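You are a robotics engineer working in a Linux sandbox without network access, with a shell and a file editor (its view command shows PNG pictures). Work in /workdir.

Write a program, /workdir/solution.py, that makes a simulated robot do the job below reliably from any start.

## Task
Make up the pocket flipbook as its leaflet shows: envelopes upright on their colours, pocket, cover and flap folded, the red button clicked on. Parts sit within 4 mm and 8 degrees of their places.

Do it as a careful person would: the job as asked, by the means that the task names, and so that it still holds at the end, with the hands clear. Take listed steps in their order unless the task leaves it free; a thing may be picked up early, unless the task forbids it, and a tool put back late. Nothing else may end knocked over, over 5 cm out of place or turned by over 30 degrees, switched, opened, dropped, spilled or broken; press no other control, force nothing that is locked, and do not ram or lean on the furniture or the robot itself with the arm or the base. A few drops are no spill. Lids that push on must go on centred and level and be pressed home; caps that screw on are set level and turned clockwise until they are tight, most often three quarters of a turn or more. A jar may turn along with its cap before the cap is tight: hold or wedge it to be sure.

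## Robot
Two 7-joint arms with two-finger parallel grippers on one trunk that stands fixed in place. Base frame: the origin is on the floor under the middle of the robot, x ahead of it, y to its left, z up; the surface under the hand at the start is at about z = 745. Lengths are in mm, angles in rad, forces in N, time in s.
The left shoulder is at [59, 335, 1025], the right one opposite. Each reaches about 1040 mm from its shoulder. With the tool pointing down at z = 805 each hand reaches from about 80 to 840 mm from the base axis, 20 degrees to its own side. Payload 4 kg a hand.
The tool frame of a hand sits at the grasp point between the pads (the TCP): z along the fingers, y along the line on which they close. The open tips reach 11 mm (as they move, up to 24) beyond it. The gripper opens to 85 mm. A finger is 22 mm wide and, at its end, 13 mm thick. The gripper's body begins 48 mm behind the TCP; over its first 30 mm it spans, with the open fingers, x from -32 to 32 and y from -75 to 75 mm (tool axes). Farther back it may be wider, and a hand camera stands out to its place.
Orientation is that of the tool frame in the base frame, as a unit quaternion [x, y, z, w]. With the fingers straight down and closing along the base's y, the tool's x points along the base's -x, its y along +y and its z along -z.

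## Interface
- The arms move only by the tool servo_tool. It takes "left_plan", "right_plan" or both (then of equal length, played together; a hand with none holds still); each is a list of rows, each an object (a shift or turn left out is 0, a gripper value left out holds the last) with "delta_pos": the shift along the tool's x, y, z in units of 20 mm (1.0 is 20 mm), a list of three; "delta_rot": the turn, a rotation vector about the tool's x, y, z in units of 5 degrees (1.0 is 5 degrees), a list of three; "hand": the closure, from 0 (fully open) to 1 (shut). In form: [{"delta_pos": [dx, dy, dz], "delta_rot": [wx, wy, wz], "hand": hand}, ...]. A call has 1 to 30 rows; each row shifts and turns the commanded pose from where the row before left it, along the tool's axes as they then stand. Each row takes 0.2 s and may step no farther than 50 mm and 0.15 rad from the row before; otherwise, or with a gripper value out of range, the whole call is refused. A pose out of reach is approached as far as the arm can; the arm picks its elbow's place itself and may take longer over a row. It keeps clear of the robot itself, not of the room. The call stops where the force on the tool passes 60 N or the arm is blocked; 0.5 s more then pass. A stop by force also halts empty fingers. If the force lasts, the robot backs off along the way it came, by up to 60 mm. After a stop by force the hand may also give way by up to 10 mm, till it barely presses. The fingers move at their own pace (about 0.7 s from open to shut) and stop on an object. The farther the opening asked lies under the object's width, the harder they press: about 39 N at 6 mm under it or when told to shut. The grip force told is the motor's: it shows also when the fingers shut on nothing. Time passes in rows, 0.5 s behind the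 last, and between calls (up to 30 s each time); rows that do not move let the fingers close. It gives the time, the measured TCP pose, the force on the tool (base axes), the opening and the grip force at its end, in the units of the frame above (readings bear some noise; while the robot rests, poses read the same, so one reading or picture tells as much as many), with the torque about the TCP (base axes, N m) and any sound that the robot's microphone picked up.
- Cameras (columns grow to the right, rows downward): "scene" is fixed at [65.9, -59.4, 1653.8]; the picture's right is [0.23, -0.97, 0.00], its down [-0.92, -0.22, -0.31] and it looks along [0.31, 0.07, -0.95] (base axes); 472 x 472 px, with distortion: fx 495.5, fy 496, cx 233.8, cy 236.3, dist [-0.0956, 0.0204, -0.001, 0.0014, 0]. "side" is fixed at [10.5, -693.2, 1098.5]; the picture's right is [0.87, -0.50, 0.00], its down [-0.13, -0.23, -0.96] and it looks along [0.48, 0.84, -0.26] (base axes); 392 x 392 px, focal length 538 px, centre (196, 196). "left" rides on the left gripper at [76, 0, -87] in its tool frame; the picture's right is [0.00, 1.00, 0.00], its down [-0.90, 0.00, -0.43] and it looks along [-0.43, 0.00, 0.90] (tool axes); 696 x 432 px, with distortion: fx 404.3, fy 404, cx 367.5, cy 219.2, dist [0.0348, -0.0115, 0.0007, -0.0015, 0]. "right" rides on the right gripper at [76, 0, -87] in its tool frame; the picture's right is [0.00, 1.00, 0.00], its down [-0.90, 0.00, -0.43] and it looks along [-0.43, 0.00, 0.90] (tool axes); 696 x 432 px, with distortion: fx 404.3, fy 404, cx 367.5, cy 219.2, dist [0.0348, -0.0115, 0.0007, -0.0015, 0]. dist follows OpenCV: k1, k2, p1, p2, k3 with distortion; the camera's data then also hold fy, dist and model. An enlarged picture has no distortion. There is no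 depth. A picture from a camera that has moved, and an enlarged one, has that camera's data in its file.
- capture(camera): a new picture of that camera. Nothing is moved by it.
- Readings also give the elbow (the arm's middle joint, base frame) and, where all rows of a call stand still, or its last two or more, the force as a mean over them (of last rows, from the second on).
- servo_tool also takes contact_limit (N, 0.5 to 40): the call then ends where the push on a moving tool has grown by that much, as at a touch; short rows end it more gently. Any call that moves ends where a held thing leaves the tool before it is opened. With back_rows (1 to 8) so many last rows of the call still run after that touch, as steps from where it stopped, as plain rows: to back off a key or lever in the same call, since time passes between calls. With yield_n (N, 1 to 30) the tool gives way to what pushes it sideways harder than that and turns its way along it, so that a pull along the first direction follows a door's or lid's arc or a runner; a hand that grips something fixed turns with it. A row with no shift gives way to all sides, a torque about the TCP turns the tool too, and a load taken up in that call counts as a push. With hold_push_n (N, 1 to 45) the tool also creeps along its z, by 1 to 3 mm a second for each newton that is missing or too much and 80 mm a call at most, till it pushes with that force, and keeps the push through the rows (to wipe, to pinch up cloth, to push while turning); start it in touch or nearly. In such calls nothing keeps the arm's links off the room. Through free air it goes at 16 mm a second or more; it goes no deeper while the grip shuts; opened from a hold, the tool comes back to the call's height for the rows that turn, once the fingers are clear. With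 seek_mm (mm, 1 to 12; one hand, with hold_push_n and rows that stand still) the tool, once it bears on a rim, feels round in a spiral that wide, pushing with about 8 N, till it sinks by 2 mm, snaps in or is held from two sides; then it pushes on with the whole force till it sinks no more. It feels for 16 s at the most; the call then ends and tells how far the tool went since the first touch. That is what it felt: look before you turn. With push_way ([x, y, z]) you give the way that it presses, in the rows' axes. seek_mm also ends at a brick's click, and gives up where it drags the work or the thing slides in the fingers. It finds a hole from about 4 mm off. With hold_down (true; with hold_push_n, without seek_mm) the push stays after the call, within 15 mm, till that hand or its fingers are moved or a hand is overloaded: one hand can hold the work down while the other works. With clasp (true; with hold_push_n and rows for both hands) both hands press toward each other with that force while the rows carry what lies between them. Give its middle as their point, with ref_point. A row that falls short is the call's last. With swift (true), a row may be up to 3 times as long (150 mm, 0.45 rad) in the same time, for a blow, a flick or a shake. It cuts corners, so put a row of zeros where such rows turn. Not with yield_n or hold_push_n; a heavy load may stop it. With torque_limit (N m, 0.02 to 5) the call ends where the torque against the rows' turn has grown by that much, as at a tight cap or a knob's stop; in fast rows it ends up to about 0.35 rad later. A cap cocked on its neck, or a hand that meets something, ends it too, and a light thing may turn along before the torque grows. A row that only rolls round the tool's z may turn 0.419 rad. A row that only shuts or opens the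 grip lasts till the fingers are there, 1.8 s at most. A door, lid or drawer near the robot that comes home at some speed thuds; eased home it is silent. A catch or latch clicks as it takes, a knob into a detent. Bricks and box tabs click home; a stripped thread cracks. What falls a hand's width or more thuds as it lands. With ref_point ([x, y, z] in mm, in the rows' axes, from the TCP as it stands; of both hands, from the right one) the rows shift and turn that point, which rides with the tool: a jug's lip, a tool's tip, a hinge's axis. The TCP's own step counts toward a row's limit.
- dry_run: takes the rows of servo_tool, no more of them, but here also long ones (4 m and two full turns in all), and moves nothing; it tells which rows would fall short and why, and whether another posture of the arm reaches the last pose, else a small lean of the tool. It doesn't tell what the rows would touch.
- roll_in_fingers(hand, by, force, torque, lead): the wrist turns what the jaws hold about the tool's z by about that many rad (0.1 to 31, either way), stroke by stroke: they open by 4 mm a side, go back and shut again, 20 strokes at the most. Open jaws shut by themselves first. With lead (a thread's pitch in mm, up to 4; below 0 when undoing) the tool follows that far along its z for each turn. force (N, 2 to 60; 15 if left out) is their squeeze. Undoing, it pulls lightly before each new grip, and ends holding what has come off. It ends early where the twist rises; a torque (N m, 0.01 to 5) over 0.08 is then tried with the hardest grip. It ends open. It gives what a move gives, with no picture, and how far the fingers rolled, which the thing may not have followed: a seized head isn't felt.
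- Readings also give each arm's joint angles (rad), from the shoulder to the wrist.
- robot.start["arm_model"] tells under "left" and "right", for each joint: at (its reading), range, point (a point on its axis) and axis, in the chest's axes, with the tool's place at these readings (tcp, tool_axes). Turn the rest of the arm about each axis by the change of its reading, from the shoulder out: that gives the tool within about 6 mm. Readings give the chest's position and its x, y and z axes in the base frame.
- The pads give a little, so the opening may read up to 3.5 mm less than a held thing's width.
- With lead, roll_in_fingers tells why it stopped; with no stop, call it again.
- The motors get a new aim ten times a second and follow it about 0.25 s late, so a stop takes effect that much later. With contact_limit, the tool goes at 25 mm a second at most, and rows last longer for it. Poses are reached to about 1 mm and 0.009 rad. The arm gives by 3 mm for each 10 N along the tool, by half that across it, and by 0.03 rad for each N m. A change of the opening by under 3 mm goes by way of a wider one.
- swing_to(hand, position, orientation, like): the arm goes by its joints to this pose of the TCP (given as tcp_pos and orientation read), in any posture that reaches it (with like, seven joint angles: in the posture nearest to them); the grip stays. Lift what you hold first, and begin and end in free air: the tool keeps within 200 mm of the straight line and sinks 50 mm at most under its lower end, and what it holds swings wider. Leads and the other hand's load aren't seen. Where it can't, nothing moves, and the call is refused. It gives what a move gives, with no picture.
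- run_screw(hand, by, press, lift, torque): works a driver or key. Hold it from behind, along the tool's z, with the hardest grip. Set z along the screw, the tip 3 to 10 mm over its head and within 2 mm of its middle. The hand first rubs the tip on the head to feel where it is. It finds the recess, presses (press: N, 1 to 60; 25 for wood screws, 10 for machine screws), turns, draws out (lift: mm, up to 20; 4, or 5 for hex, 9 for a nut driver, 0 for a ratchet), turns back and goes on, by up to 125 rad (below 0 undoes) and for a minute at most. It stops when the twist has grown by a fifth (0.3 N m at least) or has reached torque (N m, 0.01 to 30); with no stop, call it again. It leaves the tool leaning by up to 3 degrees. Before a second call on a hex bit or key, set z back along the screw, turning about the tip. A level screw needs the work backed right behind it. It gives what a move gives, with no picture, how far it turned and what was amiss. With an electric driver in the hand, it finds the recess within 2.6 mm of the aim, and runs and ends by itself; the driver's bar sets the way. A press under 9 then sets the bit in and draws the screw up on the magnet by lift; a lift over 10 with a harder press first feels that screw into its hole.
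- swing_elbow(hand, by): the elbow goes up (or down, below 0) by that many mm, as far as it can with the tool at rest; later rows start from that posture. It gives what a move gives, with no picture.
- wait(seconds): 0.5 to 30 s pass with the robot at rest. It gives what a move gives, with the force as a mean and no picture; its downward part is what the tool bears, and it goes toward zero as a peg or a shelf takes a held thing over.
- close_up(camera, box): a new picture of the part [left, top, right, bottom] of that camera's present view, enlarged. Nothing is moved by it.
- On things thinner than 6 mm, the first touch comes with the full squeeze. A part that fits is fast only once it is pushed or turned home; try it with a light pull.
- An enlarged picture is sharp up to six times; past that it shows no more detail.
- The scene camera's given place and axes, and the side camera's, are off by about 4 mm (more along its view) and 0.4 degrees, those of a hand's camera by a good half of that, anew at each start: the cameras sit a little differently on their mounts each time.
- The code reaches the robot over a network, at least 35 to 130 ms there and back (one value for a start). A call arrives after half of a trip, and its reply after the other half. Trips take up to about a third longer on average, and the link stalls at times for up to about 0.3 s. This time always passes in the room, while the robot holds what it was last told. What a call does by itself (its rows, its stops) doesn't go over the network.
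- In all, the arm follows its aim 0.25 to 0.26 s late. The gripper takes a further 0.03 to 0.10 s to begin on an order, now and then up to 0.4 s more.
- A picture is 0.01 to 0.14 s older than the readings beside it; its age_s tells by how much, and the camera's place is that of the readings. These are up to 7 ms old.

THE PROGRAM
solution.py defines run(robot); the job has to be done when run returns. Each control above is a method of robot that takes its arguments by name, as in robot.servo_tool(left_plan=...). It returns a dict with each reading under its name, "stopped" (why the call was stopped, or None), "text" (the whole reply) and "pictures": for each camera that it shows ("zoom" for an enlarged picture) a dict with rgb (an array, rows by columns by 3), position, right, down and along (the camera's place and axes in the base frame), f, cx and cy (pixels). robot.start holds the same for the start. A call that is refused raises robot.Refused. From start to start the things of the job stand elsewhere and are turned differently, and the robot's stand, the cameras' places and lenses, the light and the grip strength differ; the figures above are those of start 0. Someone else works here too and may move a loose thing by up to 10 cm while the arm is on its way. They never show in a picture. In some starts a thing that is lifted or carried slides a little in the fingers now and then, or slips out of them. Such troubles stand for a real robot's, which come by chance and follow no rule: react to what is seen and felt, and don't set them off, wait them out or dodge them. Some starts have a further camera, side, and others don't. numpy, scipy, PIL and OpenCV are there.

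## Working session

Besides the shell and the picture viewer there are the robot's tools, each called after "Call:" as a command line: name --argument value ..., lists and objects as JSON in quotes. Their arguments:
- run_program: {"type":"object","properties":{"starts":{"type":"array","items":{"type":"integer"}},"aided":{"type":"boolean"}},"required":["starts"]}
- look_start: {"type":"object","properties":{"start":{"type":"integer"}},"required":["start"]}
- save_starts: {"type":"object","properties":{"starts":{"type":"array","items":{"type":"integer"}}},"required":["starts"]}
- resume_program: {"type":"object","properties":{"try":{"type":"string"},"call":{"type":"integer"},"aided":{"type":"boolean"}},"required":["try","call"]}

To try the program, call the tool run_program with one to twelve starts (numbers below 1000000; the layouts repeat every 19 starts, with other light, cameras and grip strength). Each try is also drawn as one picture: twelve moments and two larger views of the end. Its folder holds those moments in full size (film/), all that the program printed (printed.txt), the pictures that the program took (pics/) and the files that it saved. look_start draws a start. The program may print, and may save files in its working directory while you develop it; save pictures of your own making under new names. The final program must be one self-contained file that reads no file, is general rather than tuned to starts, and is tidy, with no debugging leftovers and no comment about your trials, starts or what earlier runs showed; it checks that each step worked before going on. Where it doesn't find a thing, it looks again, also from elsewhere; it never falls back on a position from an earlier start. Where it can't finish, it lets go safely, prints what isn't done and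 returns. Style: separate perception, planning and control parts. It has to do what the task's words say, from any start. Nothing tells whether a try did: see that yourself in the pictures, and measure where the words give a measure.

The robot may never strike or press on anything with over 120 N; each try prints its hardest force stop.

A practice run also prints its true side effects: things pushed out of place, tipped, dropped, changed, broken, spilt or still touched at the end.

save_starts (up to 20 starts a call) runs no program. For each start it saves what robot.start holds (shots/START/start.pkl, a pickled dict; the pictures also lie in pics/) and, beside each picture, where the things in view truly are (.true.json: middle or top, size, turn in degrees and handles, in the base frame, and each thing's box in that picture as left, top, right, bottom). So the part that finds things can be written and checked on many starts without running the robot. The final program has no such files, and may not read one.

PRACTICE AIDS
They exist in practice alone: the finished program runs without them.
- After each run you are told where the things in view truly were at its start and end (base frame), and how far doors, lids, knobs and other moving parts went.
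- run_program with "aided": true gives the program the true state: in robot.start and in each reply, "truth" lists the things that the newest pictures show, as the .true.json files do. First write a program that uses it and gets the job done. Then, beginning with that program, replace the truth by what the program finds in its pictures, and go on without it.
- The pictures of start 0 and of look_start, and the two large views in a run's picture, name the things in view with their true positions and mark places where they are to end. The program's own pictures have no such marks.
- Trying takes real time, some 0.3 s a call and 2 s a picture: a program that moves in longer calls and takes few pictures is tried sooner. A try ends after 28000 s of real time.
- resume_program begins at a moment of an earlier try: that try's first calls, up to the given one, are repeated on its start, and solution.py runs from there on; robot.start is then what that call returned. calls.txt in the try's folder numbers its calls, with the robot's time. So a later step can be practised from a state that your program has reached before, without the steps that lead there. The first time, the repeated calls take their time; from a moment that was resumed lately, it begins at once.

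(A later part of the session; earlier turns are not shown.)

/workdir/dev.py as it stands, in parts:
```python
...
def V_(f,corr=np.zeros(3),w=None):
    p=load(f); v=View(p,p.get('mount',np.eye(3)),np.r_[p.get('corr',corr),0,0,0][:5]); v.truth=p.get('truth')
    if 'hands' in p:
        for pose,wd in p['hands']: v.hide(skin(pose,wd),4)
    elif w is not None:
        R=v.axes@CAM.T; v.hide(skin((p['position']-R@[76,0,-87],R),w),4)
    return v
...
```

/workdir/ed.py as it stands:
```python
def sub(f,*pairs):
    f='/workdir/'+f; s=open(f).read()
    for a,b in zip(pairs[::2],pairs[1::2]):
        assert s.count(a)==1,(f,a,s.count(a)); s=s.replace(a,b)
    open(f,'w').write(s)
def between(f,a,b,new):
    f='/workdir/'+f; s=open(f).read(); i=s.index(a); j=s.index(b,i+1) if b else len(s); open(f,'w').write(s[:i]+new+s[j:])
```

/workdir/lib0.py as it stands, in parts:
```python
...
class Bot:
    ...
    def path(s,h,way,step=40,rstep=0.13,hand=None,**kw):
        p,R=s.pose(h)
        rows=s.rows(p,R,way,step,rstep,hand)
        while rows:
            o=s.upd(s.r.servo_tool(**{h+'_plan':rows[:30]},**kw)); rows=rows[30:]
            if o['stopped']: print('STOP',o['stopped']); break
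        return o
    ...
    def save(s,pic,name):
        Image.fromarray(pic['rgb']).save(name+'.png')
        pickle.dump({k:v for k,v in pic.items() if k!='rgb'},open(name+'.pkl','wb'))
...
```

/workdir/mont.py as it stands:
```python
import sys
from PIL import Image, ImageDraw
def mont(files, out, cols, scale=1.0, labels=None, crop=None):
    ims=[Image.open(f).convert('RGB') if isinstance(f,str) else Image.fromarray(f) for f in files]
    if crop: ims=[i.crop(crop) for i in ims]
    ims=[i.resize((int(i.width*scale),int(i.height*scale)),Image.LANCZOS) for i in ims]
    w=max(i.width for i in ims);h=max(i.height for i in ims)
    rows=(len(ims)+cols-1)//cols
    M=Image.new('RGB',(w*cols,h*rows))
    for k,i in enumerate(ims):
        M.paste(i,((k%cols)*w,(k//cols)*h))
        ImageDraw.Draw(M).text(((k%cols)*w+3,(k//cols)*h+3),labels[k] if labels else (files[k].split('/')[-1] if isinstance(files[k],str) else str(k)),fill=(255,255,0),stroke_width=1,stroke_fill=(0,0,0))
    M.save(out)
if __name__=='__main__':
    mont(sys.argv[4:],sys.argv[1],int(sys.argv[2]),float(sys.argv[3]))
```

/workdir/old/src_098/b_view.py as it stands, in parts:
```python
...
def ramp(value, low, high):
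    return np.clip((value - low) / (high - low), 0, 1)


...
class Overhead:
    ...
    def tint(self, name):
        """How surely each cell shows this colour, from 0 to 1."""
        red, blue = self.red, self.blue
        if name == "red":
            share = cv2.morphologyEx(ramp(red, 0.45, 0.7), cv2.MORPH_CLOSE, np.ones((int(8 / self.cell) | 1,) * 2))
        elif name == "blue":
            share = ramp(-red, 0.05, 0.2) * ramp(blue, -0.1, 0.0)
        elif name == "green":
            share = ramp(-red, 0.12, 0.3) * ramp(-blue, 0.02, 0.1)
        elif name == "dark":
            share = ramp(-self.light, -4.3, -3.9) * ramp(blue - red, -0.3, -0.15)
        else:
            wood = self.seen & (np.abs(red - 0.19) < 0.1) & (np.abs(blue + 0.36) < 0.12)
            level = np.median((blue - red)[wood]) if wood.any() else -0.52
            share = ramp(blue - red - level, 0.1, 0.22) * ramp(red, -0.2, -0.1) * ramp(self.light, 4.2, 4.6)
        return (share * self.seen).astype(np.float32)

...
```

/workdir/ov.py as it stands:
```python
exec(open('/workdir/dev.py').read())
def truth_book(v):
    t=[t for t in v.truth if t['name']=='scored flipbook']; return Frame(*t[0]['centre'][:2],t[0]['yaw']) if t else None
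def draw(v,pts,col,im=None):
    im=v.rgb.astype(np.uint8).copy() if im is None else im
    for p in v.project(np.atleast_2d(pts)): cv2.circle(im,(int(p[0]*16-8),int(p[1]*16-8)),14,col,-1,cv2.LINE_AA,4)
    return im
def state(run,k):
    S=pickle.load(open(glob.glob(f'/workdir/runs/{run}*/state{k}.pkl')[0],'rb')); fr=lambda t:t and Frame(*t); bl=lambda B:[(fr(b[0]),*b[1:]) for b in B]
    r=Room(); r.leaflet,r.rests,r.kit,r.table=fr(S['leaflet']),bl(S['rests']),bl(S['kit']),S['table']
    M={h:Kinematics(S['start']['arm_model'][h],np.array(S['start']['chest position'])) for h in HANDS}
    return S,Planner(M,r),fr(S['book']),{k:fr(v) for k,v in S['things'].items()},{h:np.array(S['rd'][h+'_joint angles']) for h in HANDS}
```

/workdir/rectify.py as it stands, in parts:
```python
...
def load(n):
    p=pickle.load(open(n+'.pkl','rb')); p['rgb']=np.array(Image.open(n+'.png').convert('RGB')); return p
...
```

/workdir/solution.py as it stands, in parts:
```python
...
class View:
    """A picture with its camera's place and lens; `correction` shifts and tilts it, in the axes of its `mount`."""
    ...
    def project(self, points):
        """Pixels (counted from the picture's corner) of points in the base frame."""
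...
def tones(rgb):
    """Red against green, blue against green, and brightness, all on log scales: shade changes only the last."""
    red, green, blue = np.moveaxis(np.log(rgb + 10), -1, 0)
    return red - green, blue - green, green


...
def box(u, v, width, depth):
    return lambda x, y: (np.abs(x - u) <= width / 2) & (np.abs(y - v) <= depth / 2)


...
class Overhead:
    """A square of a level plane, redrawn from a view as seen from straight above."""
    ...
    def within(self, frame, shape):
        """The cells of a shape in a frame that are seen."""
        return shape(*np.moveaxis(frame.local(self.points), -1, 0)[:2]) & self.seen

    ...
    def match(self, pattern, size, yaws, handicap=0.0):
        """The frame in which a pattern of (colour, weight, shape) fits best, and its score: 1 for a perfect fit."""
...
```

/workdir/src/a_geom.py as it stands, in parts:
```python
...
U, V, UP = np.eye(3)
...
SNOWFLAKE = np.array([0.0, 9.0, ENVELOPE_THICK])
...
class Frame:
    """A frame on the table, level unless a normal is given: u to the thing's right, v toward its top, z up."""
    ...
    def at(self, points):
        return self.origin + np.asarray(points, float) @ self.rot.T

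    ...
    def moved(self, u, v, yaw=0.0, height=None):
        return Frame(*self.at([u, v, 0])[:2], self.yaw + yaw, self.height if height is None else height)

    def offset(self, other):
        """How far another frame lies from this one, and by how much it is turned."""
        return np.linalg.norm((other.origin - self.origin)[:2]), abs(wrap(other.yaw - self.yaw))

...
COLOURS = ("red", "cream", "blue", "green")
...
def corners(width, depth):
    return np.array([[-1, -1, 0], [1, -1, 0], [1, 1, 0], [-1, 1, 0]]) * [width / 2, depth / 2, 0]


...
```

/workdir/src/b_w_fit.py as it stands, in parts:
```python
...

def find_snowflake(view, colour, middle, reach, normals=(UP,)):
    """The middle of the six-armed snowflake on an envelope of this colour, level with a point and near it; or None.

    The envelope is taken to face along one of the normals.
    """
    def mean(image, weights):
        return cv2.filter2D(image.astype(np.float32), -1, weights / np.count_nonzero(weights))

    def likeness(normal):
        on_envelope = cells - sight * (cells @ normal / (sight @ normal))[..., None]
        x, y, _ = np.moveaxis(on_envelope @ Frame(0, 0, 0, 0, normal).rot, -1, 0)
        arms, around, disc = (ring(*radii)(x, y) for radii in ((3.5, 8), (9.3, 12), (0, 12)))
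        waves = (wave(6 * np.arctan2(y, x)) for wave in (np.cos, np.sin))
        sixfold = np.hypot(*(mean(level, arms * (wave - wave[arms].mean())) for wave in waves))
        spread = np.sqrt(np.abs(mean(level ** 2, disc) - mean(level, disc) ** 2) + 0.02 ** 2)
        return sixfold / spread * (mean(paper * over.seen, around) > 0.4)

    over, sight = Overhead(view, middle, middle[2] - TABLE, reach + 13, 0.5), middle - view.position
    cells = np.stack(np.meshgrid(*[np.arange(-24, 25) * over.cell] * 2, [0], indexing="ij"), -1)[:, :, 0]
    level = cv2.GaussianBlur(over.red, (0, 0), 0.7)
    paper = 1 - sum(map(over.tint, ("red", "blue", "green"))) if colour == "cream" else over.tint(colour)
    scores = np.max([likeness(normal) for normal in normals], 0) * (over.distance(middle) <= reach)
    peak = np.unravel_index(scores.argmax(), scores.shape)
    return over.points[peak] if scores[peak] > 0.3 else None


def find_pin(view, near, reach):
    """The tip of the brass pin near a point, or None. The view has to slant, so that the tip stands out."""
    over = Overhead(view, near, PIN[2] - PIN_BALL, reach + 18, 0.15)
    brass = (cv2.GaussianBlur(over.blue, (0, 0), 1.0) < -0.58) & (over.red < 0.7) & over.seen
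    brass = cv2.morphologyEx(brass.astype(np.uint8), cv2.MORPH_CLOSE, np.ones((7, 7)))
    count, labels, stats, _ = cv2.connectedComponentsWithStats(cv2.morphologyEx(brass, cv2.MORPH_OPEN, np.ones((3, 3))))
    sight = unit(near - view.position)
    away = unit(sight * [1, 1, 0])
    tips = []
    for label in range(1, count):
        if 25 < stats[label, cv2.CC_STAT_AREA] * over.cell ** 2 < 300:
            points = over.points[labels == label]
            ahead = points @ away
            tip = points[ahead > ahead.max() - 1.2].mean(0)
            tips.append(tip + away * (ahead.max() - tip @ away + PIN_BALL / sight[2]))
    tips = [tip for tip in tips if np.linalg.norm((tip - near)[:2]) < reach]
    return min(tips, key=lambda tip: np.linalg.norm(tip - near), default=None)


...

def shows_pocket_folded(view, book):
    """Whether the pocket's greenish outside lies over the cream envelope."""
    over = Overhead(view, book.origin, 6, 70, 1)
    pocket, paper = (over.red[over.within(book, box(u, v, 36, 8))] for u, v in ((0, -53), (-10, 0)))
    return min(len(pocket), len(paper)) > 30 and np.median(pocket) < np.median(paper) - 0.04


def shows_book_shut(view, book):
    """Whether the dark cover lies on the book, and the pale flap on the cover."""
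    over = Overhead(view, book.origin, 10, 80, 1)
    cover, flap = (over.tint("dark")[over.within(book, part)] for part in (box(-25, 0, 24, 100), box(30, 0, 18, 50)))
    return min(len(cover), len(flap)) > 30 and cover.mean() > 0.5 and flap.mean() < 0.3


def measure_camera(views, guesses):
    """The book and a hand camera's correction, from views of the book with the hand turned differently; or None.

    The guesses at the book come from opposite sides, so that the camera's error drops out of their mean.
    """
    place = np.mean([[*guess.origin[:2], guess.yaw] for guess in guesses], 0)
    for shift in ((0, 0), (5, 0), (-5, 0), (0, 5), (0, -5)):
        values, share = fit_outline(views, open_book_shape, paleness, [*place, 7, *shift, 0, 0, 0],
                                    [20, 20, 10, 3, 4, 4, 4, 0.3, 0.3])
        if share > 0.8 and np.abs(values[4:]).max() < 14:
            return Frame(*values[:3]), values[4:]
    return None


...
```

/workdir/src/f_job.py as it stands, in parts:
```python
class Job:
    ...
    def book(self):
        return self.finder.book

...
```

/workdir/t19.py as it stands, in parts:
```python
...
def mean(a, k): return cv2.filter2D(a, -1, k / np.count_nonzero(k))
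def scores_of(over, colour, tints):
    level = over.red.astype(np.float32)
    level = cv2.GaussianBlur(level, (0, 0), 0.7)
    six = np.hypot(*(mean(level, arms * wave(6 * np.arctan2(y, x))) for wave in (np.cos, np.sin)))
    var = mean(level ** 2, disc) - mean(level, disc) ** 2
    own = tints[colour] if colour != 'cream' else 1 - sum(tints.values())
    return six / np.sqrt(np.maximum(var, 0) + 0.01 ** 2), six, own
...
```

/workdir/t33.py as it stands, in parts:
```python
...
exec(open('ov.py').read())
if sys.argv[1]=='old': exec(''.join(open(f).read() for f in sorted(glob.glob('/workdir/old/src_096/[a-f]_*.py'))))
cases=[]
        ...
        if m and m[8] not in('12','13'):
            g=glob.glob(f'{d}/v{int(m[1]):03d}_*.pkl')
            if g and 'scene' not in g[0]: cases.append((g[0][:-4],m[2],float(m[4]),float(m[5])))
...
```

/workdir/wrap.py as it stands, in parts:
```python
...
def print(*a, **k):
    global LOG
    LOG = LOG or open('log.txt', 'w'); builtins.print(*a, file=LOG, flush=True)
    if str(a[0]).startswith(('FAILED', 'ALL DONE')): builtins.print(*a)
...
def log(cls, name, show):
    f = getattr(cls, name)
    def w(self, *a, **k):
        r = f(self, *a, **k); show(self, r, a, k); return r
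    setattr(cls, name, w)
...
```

```bash
cd /workdir && sed -n '/== 6/,$p' runs/099_start200/log.txt | cut -c1-170; head -4 runs/099_start200/log.txt | cut -c1-220
```

```text
== 6 the pocket @call 149 t=247
 151 travel<view_of l grip  [-393.7   57.9  264.2] F [-0.  1. -1.] w84.9/0
 153 see button True (475.3,155.5,0.0,h0) err [-0.3 -0.5] -163.0 z4 t0
 155 book True (429.3,44.6,-67.2,h0) 0.7 err [ 0.4 -0.5] 0.2 z8 t0
 button_place [-85.6  87. ] None
 156 travel<approach l grip  [-30.6  -2.4 125.2] F [-0. -0. -0.] w0.1/24
   snowflake [-0.5  0.2  0. ]
 offset 0.5
 160 hold<fold_pocket l touch True [-3.6 34.5  4.3] F [-0. -0.  2.] w0.1/24
 161 hold<fold_pocket l press  [-3.9 34.4  2.3] F [-6. -0. 20.] w0.1/23
 168 sweep_pocket<fold_pocket r touch True [  32.6 -110.1    3. ] F [ 0. -2. -1.] w0.0/28
 169 sweep_pocket<fold_pocket r press  [ 32.8 -99.7  18.3] F [ 0. -2. -0.] w0.0/28
 170 sweep_pocket<fold_pocket r follow False [ 33.2 -79.4   3.4] F [-0.  1.  0.] w0.0/28
 171 square_gusset<sweep_pocket r touch True [ 32.9 -78.6   0.5] F [ 0. -1. -0.] w0.0/28
 172 square_gusset<sweep_pocket r press  [ 32.5 -73.3   0.5] F [-0. -6.  2.] w0.0/28
 173 square_gusset<sweep_pocket r press  [ 32.4 -73.    1.3] F [ 0. -6. -0.] w0.0/28
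 174 square_gusset<sweep_pocket r press  [ 32.7 -72.5   2.2] F [ 1. -6. -0.] w0.0/28
 175 square_gusset<sweep_pocket r press  [ 32.6 -71.    3.7] F [ 1. -5.  1.] w0.0/28
 180 sweep_pocket<fold_pocket r follow False [ 28.1 -28.9  16. ] F [-1.  1.  0.] w0.0/28
 181 hold<sweep_pocket r touch True [ 27.9 -28.    6.7] F [1. 1. 0.] w0.0/29
 182 hold<sweep_pocket r press  [ 28.  -27.9   5.6] F [ 3. -5. 22.] w0.0/34
 185 travel<view_of l grip  [-24.   33.7  59.5] F [-0. -0.  0.] w85.0/0
 188 book True (429.6,44.2,-67.1,h0) 4.9 err [-0.1 -0.6] 0.1 z8 t0
   shows_pocket_folded False
 191 book True (429.5,44.2,-67.2,h0) 4.4 err [-0.1 -0.6] 0.2 z8 t0
   shows_pocket_folded False
 194 book True (429.6,44.5,-67.2,h0) 4.7 err [ 0.2 -0.8] 0.2 z8 t0
   shows_pocket_folded False
 199 see button True (475.3,155.4,0.0,h0) err [-0.3 -0.4] -163.0 z4 t0
 201 book True (444.1,33.7,-59.0,h0) 4.1 err [-0.  -1.3] -0.0 z8 t0
 button_place [-85.6  86.9] None
 202 travel<approach l grip  [-47.   -2.4 124.9] F [ 0.  1. -0.] w0.1/36
   snowflake [-0.4  0.3  0. ]
 offset 0.5
 206 hold<fold_pocket l touch True [-3.8 34.3  4.4] F [-0.  0.  1.] w0.1/36
 207 hold<fold_pocket l press  [-3.5 34.4  2.3] F [-5. -1. 21.] w0.1/35
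 214 sweep_pocket<fold_pocket r touch False [  34.  -103.7    2.7] F [0. 0. 0.] w0.0/28
 215 sweep_pocket<fold_pocket r follow False [ 33.4 -80.    3.4] F [ 1. -0.  0.] w0.0/27
 216 square_gusset<sweep_pocket r touch True [ 33.  -79.6   0.6] F [-0. -1.  1.] w0.0/28
 217 square_gusset<sweep_pocket r press  [ 32.8 -65.5   0.5] F [-0. -4.  1.] w0.0/28
 218 square_gusset<sweep_pocket r press  [ 33.1 -63.6   1.7] F [-1. -3.  1.] w0.0/28
 222 sweep_pocket<fold_pocket r follow False [ 29.2 -30.4  16.2] F [-0. -1.  0.] w0.0/28
 223 hold<sweep_pocket r touch True [ 28.3 -29.9   6.6] F [1. 0. 1.] w0.0/28
 224 hold<sweep_pocket r press  [ 28.5 -29.6   5.2] F [ 2. -5. 21.] w0.0/34
 227 travel<view_of l grip  [-24.2  33.9  59.9] F [0. 0. 0.] w85.3/0
 230 book True (444.3,33.5,-59.1,h0) 5.3 err [ 0.3 -0.5] 0.1 z8 t0
   shows_pocket_folded False
 232 book True (444.5,33.1,-59.0,h0) 5.1 err [-0.2 -0.4] -0.0 z8 t0
   shows_pocket_folded False
 234 book True (444.4,33.5,-59.1,h0) 5.3 err [ 0.2 -0.6] 0.1 z8 t0
   shows_pocket_folded False
 239 see button True (475.1,155.3,0.0,h0) err [-0.1 -0.3] -163.0 z4 t0
 241 book True (447.0,27.7,-58.5,h0) 4.8 err [ 0.6 -0.4] -0.5 z8 t0
 book_place [0. 0.] 0 -105 1.7
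 button_place [-94.2  90.5] None
 242 travel<approach l grip  [-36.3   0.9 125. ] F [0. 0. 0.] w0.0/34
   snowflake [0.3 0.4 0. ]
 offset 0.5
 246 hold<fold_pocket l touch True [-3.6 34.9  4.5] F [-0.  0.  1.] w0.0/34
 247 hold<fold_pocket l press  [-3.5 34.7  2.3] F [-5. -1. 21.] w0.0/34
 252 sweep_pocket<fold_pocket r touch False [  34.  -103.6    2.2] F [ 1. -1. -1.] w0.0/28
 253 sweep_pocket<fold_pocket r follow False [ 33.8 -79.1   3. ] F [ 0. -1.  1.] w0.0/28
 254 square_gusset<sweep_pocket r touch True [ 33.7 -79.3   0.4] F [-1.  1.  0.] w0.0/28
 255 square_gusset<sweep_pocket r press  [ 33.5 -64.7   0.5] F [ 0. -4.  2.] w0.0/29
 256 square_gusset<sweep_pocket r press  [ 33.4 -62.7   1.8] F [ 0. -3.  1.] w0.0/29
 261 sweep_pocket<fold_pocket r follow False [ 28.3 -29.1  15.7] F [0. 0. 1.] w0.0/28
 262 hold<sweep_pocket r touch True [ 29.1 -29.9   6.5] F [0. 0. 2.] w0.0/29
 263 hold<sweep_pocket r press  [ 29.3 -29.6   5.6] F [ 2. -5. 21.] w0.0/34
 266 travel<view_of l grip  [-24.7  34.2  59.6] F [ 0. -0.  1.] w85.3/0
 269 book True (447.5,27.3,-58.6,h0) 5.5 err [ 0.8 -1.1] -0.4 z8 t0
   shows_pocket_folded False
 271 book True (447.4,26.7,-58.6,h0) 5.4 err [ 0.4 -0.7] -0.4 z8 t0
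   shows_pocket_folded False
 273 book True (447.7,27.0,-58.6,h0) 5.6 err [ 0.5 -1.1] -0.4 z8 t0
   shows_pocket_folded False
FAILED the pocket the pocket did not fold over
   # failed  [ 7.2 -1.7  0. ] -0.4 0
== 0 finding the parts @call 0 t=0
 20 see red True (527.2,235.4,-103.1,h13) err [ 0.5 -0.1] 0.1 z12 t0
 22 see cream True (443.4,255.3,-103.1,h13) err [ 0.4 -0.4] 0.1 z12 t0
 25 see blue True (494.4,-117.0,-86.5,h13) err [0.  0.6] 0.5 z12 t0
```

```bash
cd /workdir && sed -n '/== 9/,$p' runs/099_start204/log.txt | cut -c1-420; grep -n "button_place\|book_place" runs/099_start204/log.txt
```

```text
== 9 the button @call 264 t=509
 button_grip (np.float64(1.1145630574399392), 'left', 75)
 266 travel<reach_for l grip  [-28.4  42.9  50.4] F [ 0. -0. -0.] w26.0/0
   swing left True [426.3  35.9 883.2] [-0.45, 1.12, -1.49, 1.95, 1.05, 0.8, 1.81] [-0.45, 1.11, -1.48, 1.95, 1.04, 0.79, 1.83]
   swing left True [244.2  83.9 934.5] [0.65, 0.07, 0.0, 2.25, -0.41, 0.75, -1.67] [0.55, 0.08, -0.12, 2.24, -0.39, 0.75, -1.69]
   swing left True [244.2  83.9 844.5] [0.65, 0.31, 0.0, 2.4, -0.73, 0.42, -1.29] [0.62, 0.31, -0.03, 2.4, -0.72, 0.41, -1.3]
 270 see button True (236.9,55.8,0.0,h0) err [0.1 0.2] -135.0 z4 t0
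 275 close_on_button<take l grip  [-114.9 -138.6    4.8] F [ 1.  1. -0.] w17.4/44
   swing left True [247.4  91.6 897.4] [0.87, 0.15, 0.29, 2.33, -0.56, 0.64, -1.44] [0.81, 0.15, 0.22, 2.33, -0.56, 0.64, -1.45]
   swing left True [ 588.2  302.8 1215.9] [-1.68, 0.37, -1.68, 1.93, -0.89, 0.33, -1.16] [-1.68, 0.36, -1.67, 1.93, -0.93, 0.34, -1.13]
   swing left True [ 321.6  416.1 1020.4] [-1.68, 0.37, -1.68, 1.93, 0.33, 1.29, -0.87] [-1.69, 0.33, -1.65, 1.93, 0.3, 1.28, -0.83]
   swing left True [391.6 -69.5 920.4] [0.48, 0.88, -0.67, 1.12, 0.29, 1.49, -0.87] [0.49, 0.87, -0.64, 1.13, 0.26, 1.48, -0.86]
   swing left True [391.6 -69.5 830.4] [0.48, 0.98, -0.64, 1.23, 0.33, 1.29, -0.87] [0.48, 0.98, -0.65, 1.24, 0.34, 1.29, -0.89]
   find_pin [21.  -0.4 17.9] [('ipbook', array([ 1.8,  0.6, 10. ])), ('button', array([18.9,  1.3, 44. ]))]
   measure_button [19.5  0.9 37.9] [('ipbook', array([ 1.8,  0.6, 10. ])), ('button', array([18.9,  1.3, 44. ]))]
   # probe g83 p97 s90 c91 w87 f94 [1.8 0.6 0. ] -0.1 0 (r40.1 v29.3 n1.0 t-1) (r40.9 v-30.9 n2.0 t-0) (r41.9 v-31.0 n2.0 t-0)
   true button-pin [array([-1. , -1.3])]
  >> 295 servo_tool stopped in row 11 (left hand): the force on the tool changed by as much as was asked; the commanded pose now lies on the row's line, as far along as t ['heard: snap']
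 295 feel_for_pin<click_button l touch True [20.1 -0.8 17.6] F [ 2.  0. -1.] w17.4/44
 296 feel_for_pin<click_button l press  [20.5 -0.7 17.5] F [-2. -1. 10.] w17.4/44
 297 release<put_button l grip  [20.6 -0.6 18.3] F [1. 1. 0.] w26.3/0
   # done9 g83 p97 s90 c90 w86 f95 [1.8 0.6 0. ] -0.1 0 (r40.1 v29.3 n1.0 t-1) (r41.9 v-31.0 n2.0 t-0)
== 10 the last check @call 300 t=570
   swing left True [ 330.  430. 1020.] [-1.49, 0.72, -1.91, 1.93, 0.67, 1.51, 2.58] [-1.48, 0.74, -1.93, 1.94, 0.69, 1.53, 2.54]
   swing right True [ 330. -430. 1020.] [-1.49, 0.72, -1.91, 1.93, 0.67, 1.51, 2.58] [-1.48, 0.74, -1.92, 1.94, 0.69, 1.52, 2.55]
 305 travel<view_of r grip  [375.5 -80.7 264. ] F [-1.  0.  0.] w84.9/0
   swing right True [381.2 -19.3 894. ] [0.21, 0.66, -0.88, 1.72, 0.58, 1.04, 1.85] [0.22, 0.67, -0.88, 1.71, 0.58, 1.05, 1.84]
   shows_book_shut True
   swing right True [ 330. -430. 1020.] [-1.49, 0.72, -1.91, 1.93, 0.67, 1.51, 2.58] [-1.48, 0.74, -1.92, 1.93, 0.69, 1.53, 2.55]
   # done10  [ 1.6 -1.4  0. ] -0.1 0
ALL DONE 310 602.2
9: book_place [-6. -0.] 0 -120 0.0
10: button_place [-113.8 -138.2] None
17: button_place [-113.8 -138.2] None
87: button_place [-113.8 -138.5] None
```

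```bash
cd /workdir && cat > rp.py <<'E'
exec(open('ov.py').read())
def unpack(p):
    k,x=p
    if k=='View':
        v=View.__new__(View); v.__dict__.update(x); v.rgb=x['rgb'].astype(np.float32); v.free=x['free'].astype(np.float32); return v
    if k=='Frame':
        f=Frame.__new__(Frame); f.__dict__.update(x); return f
    if k=='L': return [unpack(y) for y in x]
    return x
def recs(pat,names=None):
    for f in sorted(glob.glob(f'/workdir/runs/{pat}/rec*.pk')):
        n,a,k,r=pickle.load(open(f,'rb'))
        if not names or n in names: yield f,n,unpack(a),k,unpack(r)
E
cat > /tmp/t.py <<'E'
exec(open('rp.py').read())
ims=[]
for f,n,(v,b),k,r in recs('099*',['shows_pocket_folded']):
    over=Overhead(v,b.origin,6,70,1)
    m=[over.within(b,box(u,w,36,8)) for u,w in((0,-53),(-10,0))]
    print(f[14:],r,[x.sum() for x in m],[np.round([np.median(t[x]) for t in(over.red,over.blue,over.light)],3) for x in m])
    im=v.rgb.astype(np.uint8).copy()
    for u,w in((0,-53),(-10,0)): cv2.polylines(im,[v.project(b.at(corners(36,8)+[u,w,6])).astype(np.int32)],True,(255,0,255),1)
    ims.append(im)
for i,j in enumerate((0,1,2,3,-2,-1)): Image.fromarray(ims[j]).save(f'/tmp/p{i}.png')
E
python /tmp/t.py; python mont.py view/m.png 3 0.75 /tmp/p[0-5].png
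```

```text
099_start200/rec052.pk False [np.int64(288), np.int64(288)] [array([-0.  , -0.15,  5.51], dtype=float32), array([ 0.  , -0.01,  5.56], dtype=float32)]
099_start200/rec054.pk False [np.int64(288), np.int64(288)] [array([-0.02, -0.17,  5.44], dtype=float32), array([ 0.01, -0.05,  5.54], dtype=float32)]
099_start200/rec056.pk False [np.int64(288), np.int64(288)] [array([-0.01, -0.17,  5.44], dtype=float32), array([ 0.01, -0.04,  5.53], dtype=float32)]
099_start200/rec061.pk False [np.int64(290), np.int64(291)] [array([-0.  , -0.14,  5.52], dtype=float32), array([ 0.  , -0.01,  5.57], dtype=float32)]
099_start200/rec063.pk False [np.int64(270), np.int64(291)] [array([-0.02, -0.18,  5.49], dtype=float32), array([ 0.  , -0.03,  5.55], dtype=float32)]
099_start200/rec065.pk False [np.int64(290), np.int64(291)] [array([-0.02, -0.17,  5.43], dtype=float32), array([ 0.02, -0.05,  5.52], dtype=float32)]
099_start200/rec070.pk False [np.int64(288), np.int64(289)] [array([-0.01, -0.17,  5.48], dtype=float32), array([ 0.  , -0.03,  5.55], dtype=float32)]
099_start200/rec072.pk False [np.int64(288), np.int64(289)] [array([-0.01, -0.17,  5.47], dtype=float32), array([ 0.  , -0.02,  5.57], dtype=float32)]
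099_start200/rec074.pk False [np.int64(288), np.int64(289)] [array([-0.01, -0.17,  5.48], dtype=float32), array([ 0.  , -0.02,  5.55], dtype=float32)]
099_start204/rec051.pk True [np.int64(273), np.int64(290)] [array([-0.1 , -0.15,  5.12], dtype=float32), array([ 0.02, -0.08,  5.22], dtype=float32)]
099_start206/rec052.pk True [np.int64(270), np.int64(291)] [array([-0.03, -0.2 ,  5.2 ], dtype=float32), array([ 0.08, -0.14,  5.24], dtype=float32)]
```

View /workdir/view/m.png

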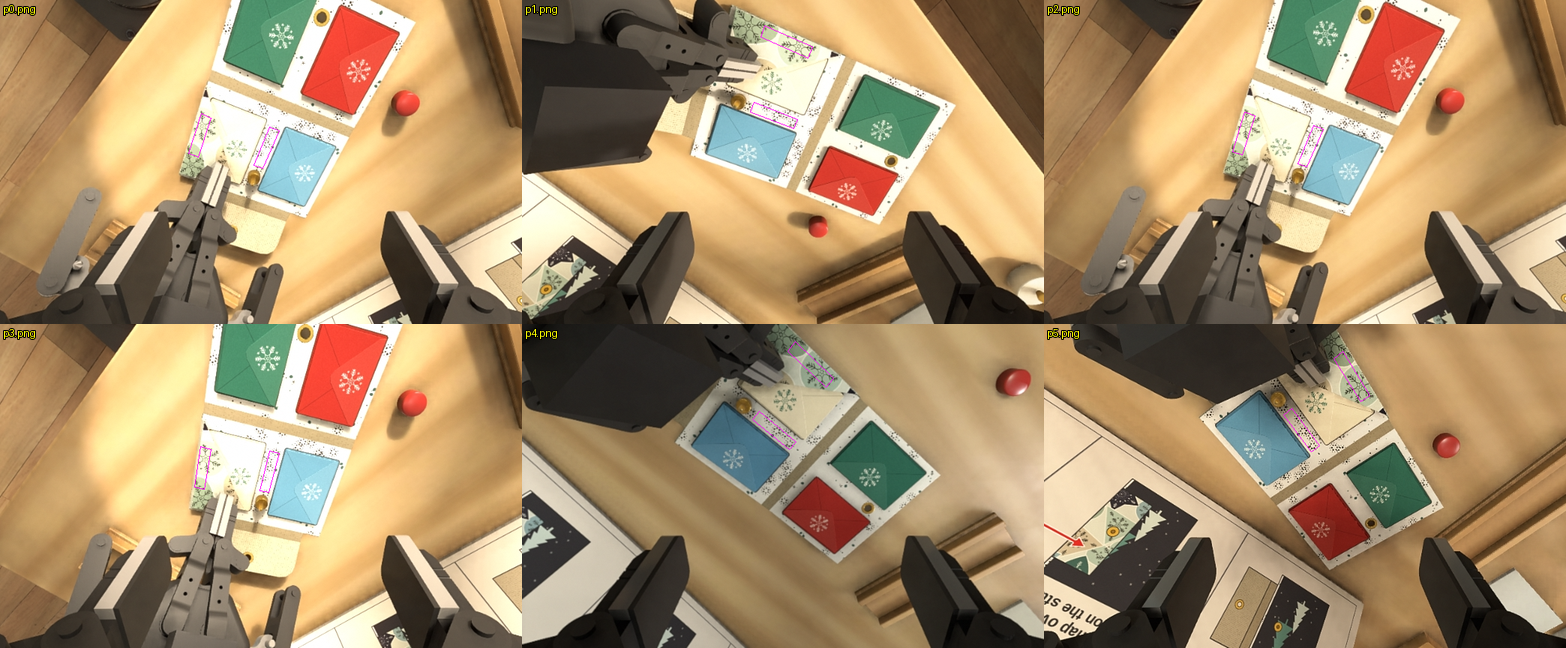

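```bash
cd /workdir && cat > st.py <<'E'
"""st.py runs [names] : replay the recorded perception calls with other exposure and cast"""
exec(open('rp.py').read())
import sys,copy,collections
from multiprocessing import Pool
cv2.setNumThreads(1)
G={'same':(1,1,1),'dark':(.72,.72,.72),'dk_w':(.8,.74,.68),'dk_c':(.68,.74,.8),'br':(1.35,1.35,1.35),'br+':(1.55,1.55,1.55),'br_w':(1.53,1.42,1.32),'br_c':(1.32,1.42,1.53),'br_g':(1.36,1.45,1.36),'br_m':(1.47,1.38,1.47),'warm':(1.1,1,.91),'cold':(.91,1,1.1),'grn':(.93,1,.93),'mag':(1.07,1,1.07)}
def wood(v):
    im=v.rgb.reshape(-1,3)[::7]; r,b,l=tones(im); m=(r>0.03)&(r<0.45)&(b<-0.2)&(b>-0.7)&(im[:,1]>110); return np.median(r[m]),np.median(b[m])
def cam(v): return 'scene' if np.allclose(v.mount,np.eye(3)) else round(float(np.sum(v.dist)),4)
R=[r for p in sys.argv[1].split(',') for r in recs(p,sys.argv[2:] or None)]
W=collections.defaultdict(list)
for p in sys.argv[1].split(','):
  for f,n,a,k,r in recs(p,['spot_book']): W[f.split('/')[3]].append(wood(a[0]))
def alter(x,g):
    if isinstance(x,View): x=copy.copy(x); x.rgb=np.clip(x.rgb*np.float32(g),0,255).round(); return x
    if isinstance(x,list): return [alter(y,g) for y in x]
    return x
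def dist(r,o):
    if isinstance(r,(list,tuple)): r=r[0]
    if isinstance(o,(list,tuple)): o=o[0]
    if isinstance(r,(bool,np.bool_)): return 0 if r==o else 99
    if r is None or o is None: return 0 if r is o else (99 if o is None else -1)
    if isinstance(r,Frame): return max(r.offset(o)[0],r.offset(o)[1]/2)
    return np.linalg.norm(r-o)
def one(i):
    f,n,a,k,r=R[i]; return [dist(r,globals()[n](*alter(a,g),**k)) for g in G.values()]
with Pool(2) as p: D=p.map(one,range(len(R)))
pickle.dump([(r[0],r[1],d) for r,d in zip(R,D)],open('/tmp/st.pkl','wb'))
print(' '*28,*[f'{g:>5}' for g in G])
key=lambda r:r[1]+(':'+[x for x in r[2] if isinstance(x,str)][0][:2] if r[1] in('spot','find_snowflake','measure_envelope','measure_fallen') else '')
for n in sorted({key(r) for r in R}):
    A=np.array([d for r,d in zip(R,D) if key(r)==n]); lim=8 if n.startswith('spot') else 1.2
    print(f'{n:24}{len(A):4}',*[f"{(c==99).sum() or '.':>3}/{((c>lim)&(c<99)).sum() or '.'}" for c in A.T])
E
time python st.py 099_start204,099_start206
```

```text
                              same  dark  dk_w  dk_c    br   br+  br_w  br_c  br_g  br_m  warm  cold   grn   mag
find_pin                   6   ./.   ./.   ./.   ./.   ./.   ./.   ./.   ./.   ./.   ./.   ./.   ./.   ./.   ./.
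find_snowflake:bl          6   ./.   ./.   ./.   ./.   ./.   ./.   ./.   ./.   ./.   ./.   ./.   ./.   ./.   ./.
find_snowflake:cr          8   ./.   ./.   ./.   ./.   ./.   1/.   2/.   ./.   ./.   2/.   ./.   ./.   ./.   ./.
find_snowflake:gr          6   ./.   ./.   ./.   ./.   ./.   ./.   ./.   ./.   ./.   ./.   ./.   ./.   ./.   ./.
find_snowflake:re          6   ./.   ./.   ./.   ./.   ./.   ./.   ./.   ./.   ./.   ./.   ./.   ./.   ./.   ./.
measure_book              22   ./.   ./.   ./.   ./.   ./.   ./.   ./.   ./.   ./.   ./.   ./.   ./.   ./.   ./.
measure_button            15   ./.   ./.   ./.   ./.   ./.   ./.   ./.   ./.   ./.   ./.   ./.   ./.   ./.   ./.
measure_camera             4   ./.   ./.   ./.   ./.   ./.   ./.   ./.   ./.   ./.   ./.   ./.   ./.   ./.   ./.
measure_envelope:bl        4   ./.   ./.   ./.   ./.   ./.   ./.   ./.   ./.   ./.   ./.   ./.   ./.   ./.   ./.
measure_envelope:cr        4   ./.   ./.   ./.   ./.   1/.   1/.   4/.   ./.   ./.   3/.   ./.   ./.   ./.   ./.
measure_envelope:gr        4   ./.   ./.   ./.   ./.   ./.   ./.   ./.   ./.   ./.   ./.   ./.   ./.   ./.   ./.
measure_envelope:re        4   ./.   ./.   ./.   ./.   ./.   ./.   ./.   ./.   ./.   ./.   ./.   ./.   ./.   ./.
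shows_book_shut            4   ./.   ./.   2/.   ./.   ./.   ./.   2/.   ./.   ./.   ./.   2/.   ./.   ./.   ./.
shows_pocket_folded        2   ./.   ./.   ./.   ./.   ./.   1/.   1/.   ./.   ./.   1/.   ./.   ./.   ./.   ./.
spot:bl                    2   ./.   ./.   ./.   ./.   ./.   ./.   ./.   ./.   ./.   ./.   ./.   ./.   ./.   ./.
spot:bu                    2   ./.   ./.   ./.   ./.   ./.   ./.   ./.   ./.   ./.   ./.   ./.   ./.   ./.   ./.
spot:cr                    2   ./.   ./.   ./.   ./.   ./.   ./.   ./.   ./.   ./.   ./.   ./.   ./.   ./.   ./.
spot:gr                    2   ./.   ./.   ./.   ./.   ./.   ./.   ./.   ./.   ./.   ./.   ./.   ./.   ./.   ./.
spot:re                    2   ./.   ./.   ./.   ./.   ./.   ./.   ./.   ./.   ./.   ./.   ./.   ./.   ./.   ./.
spot_book                 12   ./.   ./.   ./.   ./.   ./.   ./.   ./.   ./.   ./.   ./.   ./.   ./.   ./.   ./.
spot_leaflet               4   ./.   ./.   ./1   ./.   ./.   ./1   ./.   ./.   ./.   ./.   2/.   ./.   ./.   ./.
real	5m52.607s
user	10m8.726s
sys	0m6.591s
```

```bash
cd /workdir && grep -n '"dark"' src/*.py; cat > cs.py <<'E'
"""collect the views of the pocket and shut checks from all logged runs"""
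exec(open('ov.py').read())
import re
def collect():
    out={'pocket':[],'nopocket':[],'shut':[],'open':[]}
    for f in sorted(glob.glob('runs/0[6-9]*/log.txt')):
        d=os.path.dirname(f); V=sorted((int(os.path.basename(g)[1:4]),g[:-4]) for g in glob.glob(d+'/v*_left.pkl')+glob.glob(d+'/v*_right.pkl')); n=0; step=-1; first=True
        for l in open(f):
            if m:=re.match(r'== (\d+) .*@call (\d+)',l): step,n=int(m[1]),int(m[2])
            elif m:=re.match(r' (\d+) ',l): n=int(m[1])
            g=lambda op:[x for k,x in V if op(k)][:1]
            if 'shows_pocket_folded' in l: out['pocket']+=[(x,'True' in l) for x in g(lambda k:k==n)]
            elif step==6 and first and re.match(r' \d+ book True',l): out['nopocket']+=[(x,False) for x in g(lambda k:k==n)]; first=False
            elif 'shows_book_shut' in l: out['shut']+=[(x,'True' in l) for x in g(lambda k:k>n)]
    return out
E
cat > /tmp/t.py <<'E'
exec(open('cs.py').read())
C=collect(); print({k:len(v) for k,v in C.items()})
R={}
for k in ('pocket','nopocket'):
    R[k]=[]
    for f,was in C[k][::2]:
        v=V_(f); p=pickle.load(open(f+'.pkl','rb')); b=Frame(*p['book']) if k=='pocket' else truth_book(v)
        b=truth_book(v) or b
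        if b is None: continue
        rgb=v.rgb; row=[]
        for g in ((1,1,1),(1.53,1.42,1.32),(.72,.72,.72)):
            v.rgb=np.clip(rgb*np.float32(g),0,255); over=Overhead(v,b.origin,6,70,1)
            m=over.within(b,box(0,-53,36,8)); m2=over.within(b,box(-10,0,36,8)); m3=over.within(b,box(-4,-48,44,6))
            if min(m.sum(),m2.sum(),m3.sum())<30: break
            lr=over.red+over.light; hp=np.abs(lr-cv2.medianBlur(lr,5))
            row.append([np.median(over.red[m2])-np.median(over.red[m]),np.median(over.red[m2])-np.percentile(over.red[m],20),np.median(over.red[m2])-np.percentile(over.red[m3],15),hp[m3].mean(),np.ptp(np.percentile(lr[m3],[10,90]))])
        else: R[k].append((f,row))
    A=np.array([r for _,r in R[k]]); print(k,len(A))
    for j in range(5): print(j,*[np.round(np.percentile(A[:,g,j],[0,2,50,98,100]),3).tolist() for g in range(3)])
pickle.dump(R,open('/tmp/pk.pkl','wb'))
E
time python /tmp/t.py
```

```text
src/b_view.py:97:        elif name == "dark":
src/b_w_fit.py:198:    cover, flap = (over.tint("dark")[over.within(book, part)] for part in (box(-25, 0, 24, 100), box(30, 0, 18, 50)))
{'pocket': 112, 'nopocket': 104, 'shut': 191, 'open': 0}
pocket 56
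0 [0.004, 0.01, 0.116, 0.127, 0.13] [-0.02, -0.008, 0.065, 0.132, 0.134] [0.004, 0.01, 0.113, 0.123, 0.126]
1 [0.03, 0.033, 0.121, 0.135, 0.138] [-0.009, 0.0, 0.07, 0.139, 0.14] [0.03, 0.033, 0.119, 0.131, 0.134]
2 [0.032, 0.033, 0.12, 0.133, 0.135] [0.0, 0.0, 0.07, 0.137, 0.14] [0.031, 0.032, 0.117, 0.128, 0.13]
3 [0.033, 0.037, 0.046, 0.062, 0.069] [0.006, 0.008, 0.044, 0.061, 0.066] [0.032, 0.036, 0.045, 0.06, 0.067]
4 [0.205, 0.25, 0.495, 0.551, 0.582] [0.018, 0.022, 0.36, 0.568, 0.6] [0.202, 0.246, 0.481, 0.537, 0.563]
nopocket 52
0 [-0.053, -0.045, -0.037, 0.013, 0.017] [-0.064, -0.021, 0.0, 0.06, 0.069] [-0.052, -0.044, -0.036, 0.013, 0.017]
1 [-0.037, -0.022, -0.005, 0.022, 0.044] [-0.03, -0.0, 0.006, 0.078, 0.079] [-0.036, -0.021, -0.005, 0.021, 0.043]
2 [-0.054, -0.046, -0.035, 0.021, 0.06] [-0.063, -0.005, 0.006, 0.078, 0.095] [-0.053, -0.045, -0.035, 0.021, 0.059]
3 [0.001, 0.001, 0.004, 0.009, 0.013] [0.0, 0.0, 0.0, 0.003, 0.004] [0.001, 0.001, 0.003, 0.009, 0.013]
4 [0.002, 0.002, 0.025, 0.142, 0.198] [0.0, 0.0, 0.0, 0.006, 0.026] [0.002, 0.002, 0.025, 0.139, 0.195]
real	0m6.859s
user	0m5.986s
sys	0m0.579s
```

```bash
cd /workdir && cat > /tmp/t.py <<'E'
exec(open('cs.py').read())
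C=collect()
GG=((1,1,1),(1.53,1.42,1.32),(.72,.72,.72))
def views(k):
    for f,was in C[k]:
        v=V_(f); p=pickle.load(open(f+'.pkl','rb')); b=Frame(*p['book']) if k!='nopocket' else truth_book(v)
        if b is not None: yield f,was,v,b
for k in ('pocket','nopocket'):
    R=[]
    for f,was,v,b in views(k):
        rgb=v.rgb; row=[]
        for g in GG:
            v.rgb=np.clip(rgb*np.float32(g),0,255); over=Overhead(v,b.origin,6,70,1); m3=over.within(b,box(-4,-48,44,6))
            if m3.sum()<30: print('hidden',f); break
            row.append([np.abs(x-cv2.medianBlur(x,5))[m3].mean() for x in (over.red+over.light,over.light,over.blue+over.light)])
        else: R.append((f,row))
    A=np.array([r for _,r in R]); print(k,len(A),[R[i][0] for i in np.argsort(A[:,0,2])[[0,1,-2,-1]]])
    for j in range(3): print(j,*[np.round(np.percentile(A[:,g,j],[0,2,50,98,100]).astype(float),3).tolist() for g in range(3)])
for k in ('shut','nopocket'):
    R=[]
    for f,was,v,b in views(k):
        over=Overhead(v,b.origin,10,80,1); c,fl=(over.light[over.within(b,part)] for part in (box(-25,0,24,100),box(30,0,18,50)))
        if min(len(c),len(fl))>30: R.append((f,was,np.median(c),np.median(fl),np.percentile(fl,30)-np.median(c)))
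    for was in (True,False):
        A=np.array([r[2:] for r in R if r[1]==was]); 
        if len(A): print(k,was,len(A),np.round(np.percentile(A,[0,2,50,98,100],axis=0).T,2).tolist())
    if k=='shut': print([r for r in R if not r[1]])
E
time python /tmp/t.py
```

```text
pocket 112 ['runs/066_start78/v293_left', 'runs/078_start100/v200_left', 'runs/096_start188/v271_left', 'runs/078_start98/v214_left']
0 [0.032, 0.033, 0.047, 0.063, 0.067] [0.006, 0.006, 0.044, 0.06, 0.067] [0.031, 0.033, 0.046, 0.061, 0.066]
1 [0.032, 0.034, 0.048, 0.065, 0.068] [0.008, 0.009, 0.046, 0.061, 0.07] [0.032, 0.033, 0.047, 0.064, 0.065]
2 [0.035, 0.041, 0.053, 0.071, 0.075] [0.026, 0.03, 0.053, 0.071, 0.077] [0.035, 0.039, 0.051, 0.069, 0.071]
nopocket 104 ['runs/078_start100/v171_left', 'runs/092_start179/v185_right', 'runs/078_start98/v143_right', 'runs/076_start89/v181_right']
0 [0.001, 0.001, 0.003, 0.01, 0.013] [0.0, 0.0, 0.0, 0.003, 0.007] [0.001, 0.001, 0.003, 0.01, 0.013]
1 [0.001, 0.002, 0.004, 0.011, 0.016] [0.0, 0.0, 0.0, 0.006, 0.014] [0.001, 0.002, 0.004, 0.011, 0.015]
2 [0.003, 0.003, 0.004, 0.014, 0.022] [0.0, 0.0, 0.004, 0.014, 0.023] [0.002, 0.003, 0.004, 0.014, 0.022]
shut True 187 [[3.22, 3.3, 3.62, 3.95, 3.98], [4.68, 4.76, 5.08, 5.34, 5.39], [0.69, 0.87, 1.28, 1.56, 1.59]]
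shut False 4 [[3.38, 3.38, 3.43, 3.46, 3.46], [4.48, 4.49, 4.6, 4.66, 4.66], [0.12, 0.13, 0.16, 0.24, 0.24]]
[('runs/076_start90/v387_left', False, np.float32(3.4570422), np.float32(4.5975637), np.float32(0.14251709)), ('runs/076_start90/v414_left', False, np.float32(3.4550457), np.float32(4.664254), np.float32(0.179389)), ('runs/076_start90/v448_left', False, np.float32(3.3966362), np.float32(4.4846544), np.float32(0.124931574)), ('runs/076_start90/v471_left', False, np.float32(3.3794255), np.float32(4.609234), np.float32(0.24188685))]
nopocket False 104 [[4.93, 4.98, 5.23, 5.46, 5.5], [4.92, 4.94, 5.26, 5.51, 5.55], [-0.42, -0.4, -0.18, 0.05, 0.07]]
real	0m20.785s
user	0m18.872s
sys	0m0.722s
```

```bash
cd /workdir && cat > /tmp/e.py <<'E'
from ed import *
between('src/b_w_fit.py','def shows_pocket_folded','def measure_camera','''def shows_pocket_folded(view, book):
    """Whether the pocket's patterned outside lies over the plain foot of the cream envelope."""
    over = Overhead(view, book.origin, 6, 70, 1)
    blue = over.blue + over.light
    pattern = np.abs(blue - cv2.medianBlur(blue, 5))[over.within(book, box(-4, -48, 44, 6))]
    return len(pattern) > 30 and pattern.mean() > 0.025


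def shows_book_shut(view, book):
    """Whether the dark cover lies on the book, and the pale flap on the cover."""
    over = Overhead(view, book.origin, 10, 80, 1)
    cover, flap = (over.light[over.within(book, part)] for part in (box(-25, 0, 24, 100), box(30, 0, 18, 50)))
    return min(len(cover), len(flap)) > 30 and np.percentile(flap, 30) > np.median(cover) + 0.5


''')
sub('src/b_view.py','''        elif name == "dark":
            share = ramp(-self.light, -4.3, -3.9) * ramp(blue - red, -0.3, -0.15)
''','')
E
PYTHONPATH=. python /tmp/e.py; cat > /tmp/t.py <<'E'
exec(open('ov.py').read())
import re,inspect
src=open('src/b_w_fit.py').read(); s=src[src.index('def find_snowflake'):src.index('def find_pin')]
s=s.replace('normals=(UP,))','normals=(UP,), ch=0)').replace('cv2.GaussianBlur(over.red,','cv2.GaussianBlur((over.red,over.light,over.light+over.blue,over.blue)[ch],').replace('return over.points[peak] if scores[peak] > 0.3 else None','return scores[peak]').replace('def find_snowflake','def score')
exec(s)
cases=[]
for f in sorted(glob.glob('runs/0[7-9]*/log.txt')):
    d=os.path.dirname(f)
    for l in open(f):
        m=re.match(r' (\d+) see (red|cream|blue|green) True \(([-\d.]+),([-\d.]+),([-\d.]+),h13\)',l)
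        if m:
            g=glob.glob(f'{d}/v{int(m[1]):03d}_*.pkl')
            if g: cases.append((g[0][:-4],m[2],Frame(float(m[3]),float(m[4]),float(m[5]),13)))
print(len(cases))
GG=((1,1,1),(1.53,1.42,1.32))
def job(c):
    f,col,F=c; v=V_(f); rgb=v.rgb; o=[]
    for g in GG:
        v.rgb=np.clip(rgb*np.float32(g),0,255)
        o.append([[score(v,col,x.at(SNOWFLAKE),3,ch=ch) for ch in range(4)] for x in (F,F.moved(0,0,180))])
    return o
from multiprocessing import Pool
cv2.setNumThreads(1)
with Pool(2) as p: A=np.array(p.map(job,cases))
for col in COLOURS:
    m=[c[1]==col for c in cases]
    for g in range(2):
        print(col,g,*[f'ch{ch} {np.round(np.percentile(A[m,g,0,ch],[0,5,50]),2)} / {A[m,g,1,ch].max():.2f}' for ch in range(4)])
E
time python /tmp/t.py
```

```text
780
red 0 ch0 [0.39 0.43 0.51] / 0.07 ch1 [0.45 0.47 0.53] / 0.11 ch2 [0.45 0.47 0.53] / 0.10 ch3 [0.19 0.27 0.37] / 0.16
red 1 ch0 [0.42 0.46 0.52] / 0.09 ch1 [0.44 0.46 0.53] / 0.11 ch2 [0.44 0.46 0.53] / 0.10 ch3 [0.17 0.26 0.38] / 0.17
cream 0 ch0 [0.42 0.5  0.58] / 0.07 ch1 [0.35 0.4  0.59] / 0.10 ch2 [0.35 0.41 0.59] / 0.11 ch3 [0.13 0.17 0.27] / 0.06
cream 1 ch0 [0.04 0.06 0.21] / 0.14 ch1 [0.35 0.42 0.6 ] / 0.08 ch2 [0.35 0.41 0.59] / 0.11 ch3 [0.11 0.16 0.32] / 0.12
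blue 0 ch0 [0.4  0.45 0.52] / 0.07 ch1 [0.34 0.41 0.56] / 0.10 ch2 [0.22 0.3  0.5 ] / 0.11 ch3 [0.34 0.43 0.49] / 0.07
blue 1 ch0 [0.   0.44 0.51] / 0.09 ch1 [0.   0.33 0.54] / 0.12 ch2 [0.   0.22 0.49] / 0.11 ch3 [0.   0.19 0.48] / 0.07
green 0 ch0 [0.35 0.38 0.49] / 0.08 ch1 [0.49 0.54 0.58] / 0.09 ch2 [0.5  0.54 0.58] / 0.09 ch3 [0.38 0.42 0.47] / 0.11
green 1 ch0 [0.34 0.38 0.48] / 0.08 ch1 [0.45 0.52 0.57] / 0.09 ch2 [0.5  0.54 0.58] / 0.09 ch3 [0.38 0.42 0.48] / 0.12
real	2m14.722s
user	4m13.250s
sys	0m5.372s
```

```bash
cd /workdir && cat > /tmp/e.py <<'E'
from ed import *
sub('src/b_w_fit.py','def likeness(normal):','def likeness(level, normal):',
'    level = cv2.GaussianBlur(over.red, (0, 0), 0.7)\n','    levels = [cv2.GaussianBlur(tone, (0, 0), 0.7) for tone in (over.red, over.light)]\n',
'np.max([likeness(normal) for normal in normals], 0)','np.max([likeness(*case) for case in product(levels, normals)], 0)')
sub('src/b_view.py','(np.abs(red - 0.19) < 0.1) & (np.abs(blue + 0.36) < 0.12)','(np.abs(red - 0.21) < 0.13) & (np.abs(blue + 0.38) < 0.15)')
E
PYTHONPATH=. python /tmp/e.py; sed -i 's#old/src_096#old/src_098#' t33.py; (time python t33.py old; time python t33.py new) 2>&1 | grep -v "^$\|user\|sys"
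```

```text
Still running in the background as job /tmp/bash_jobs.1000/2f7d2d832dd7 (pid 12627).
```

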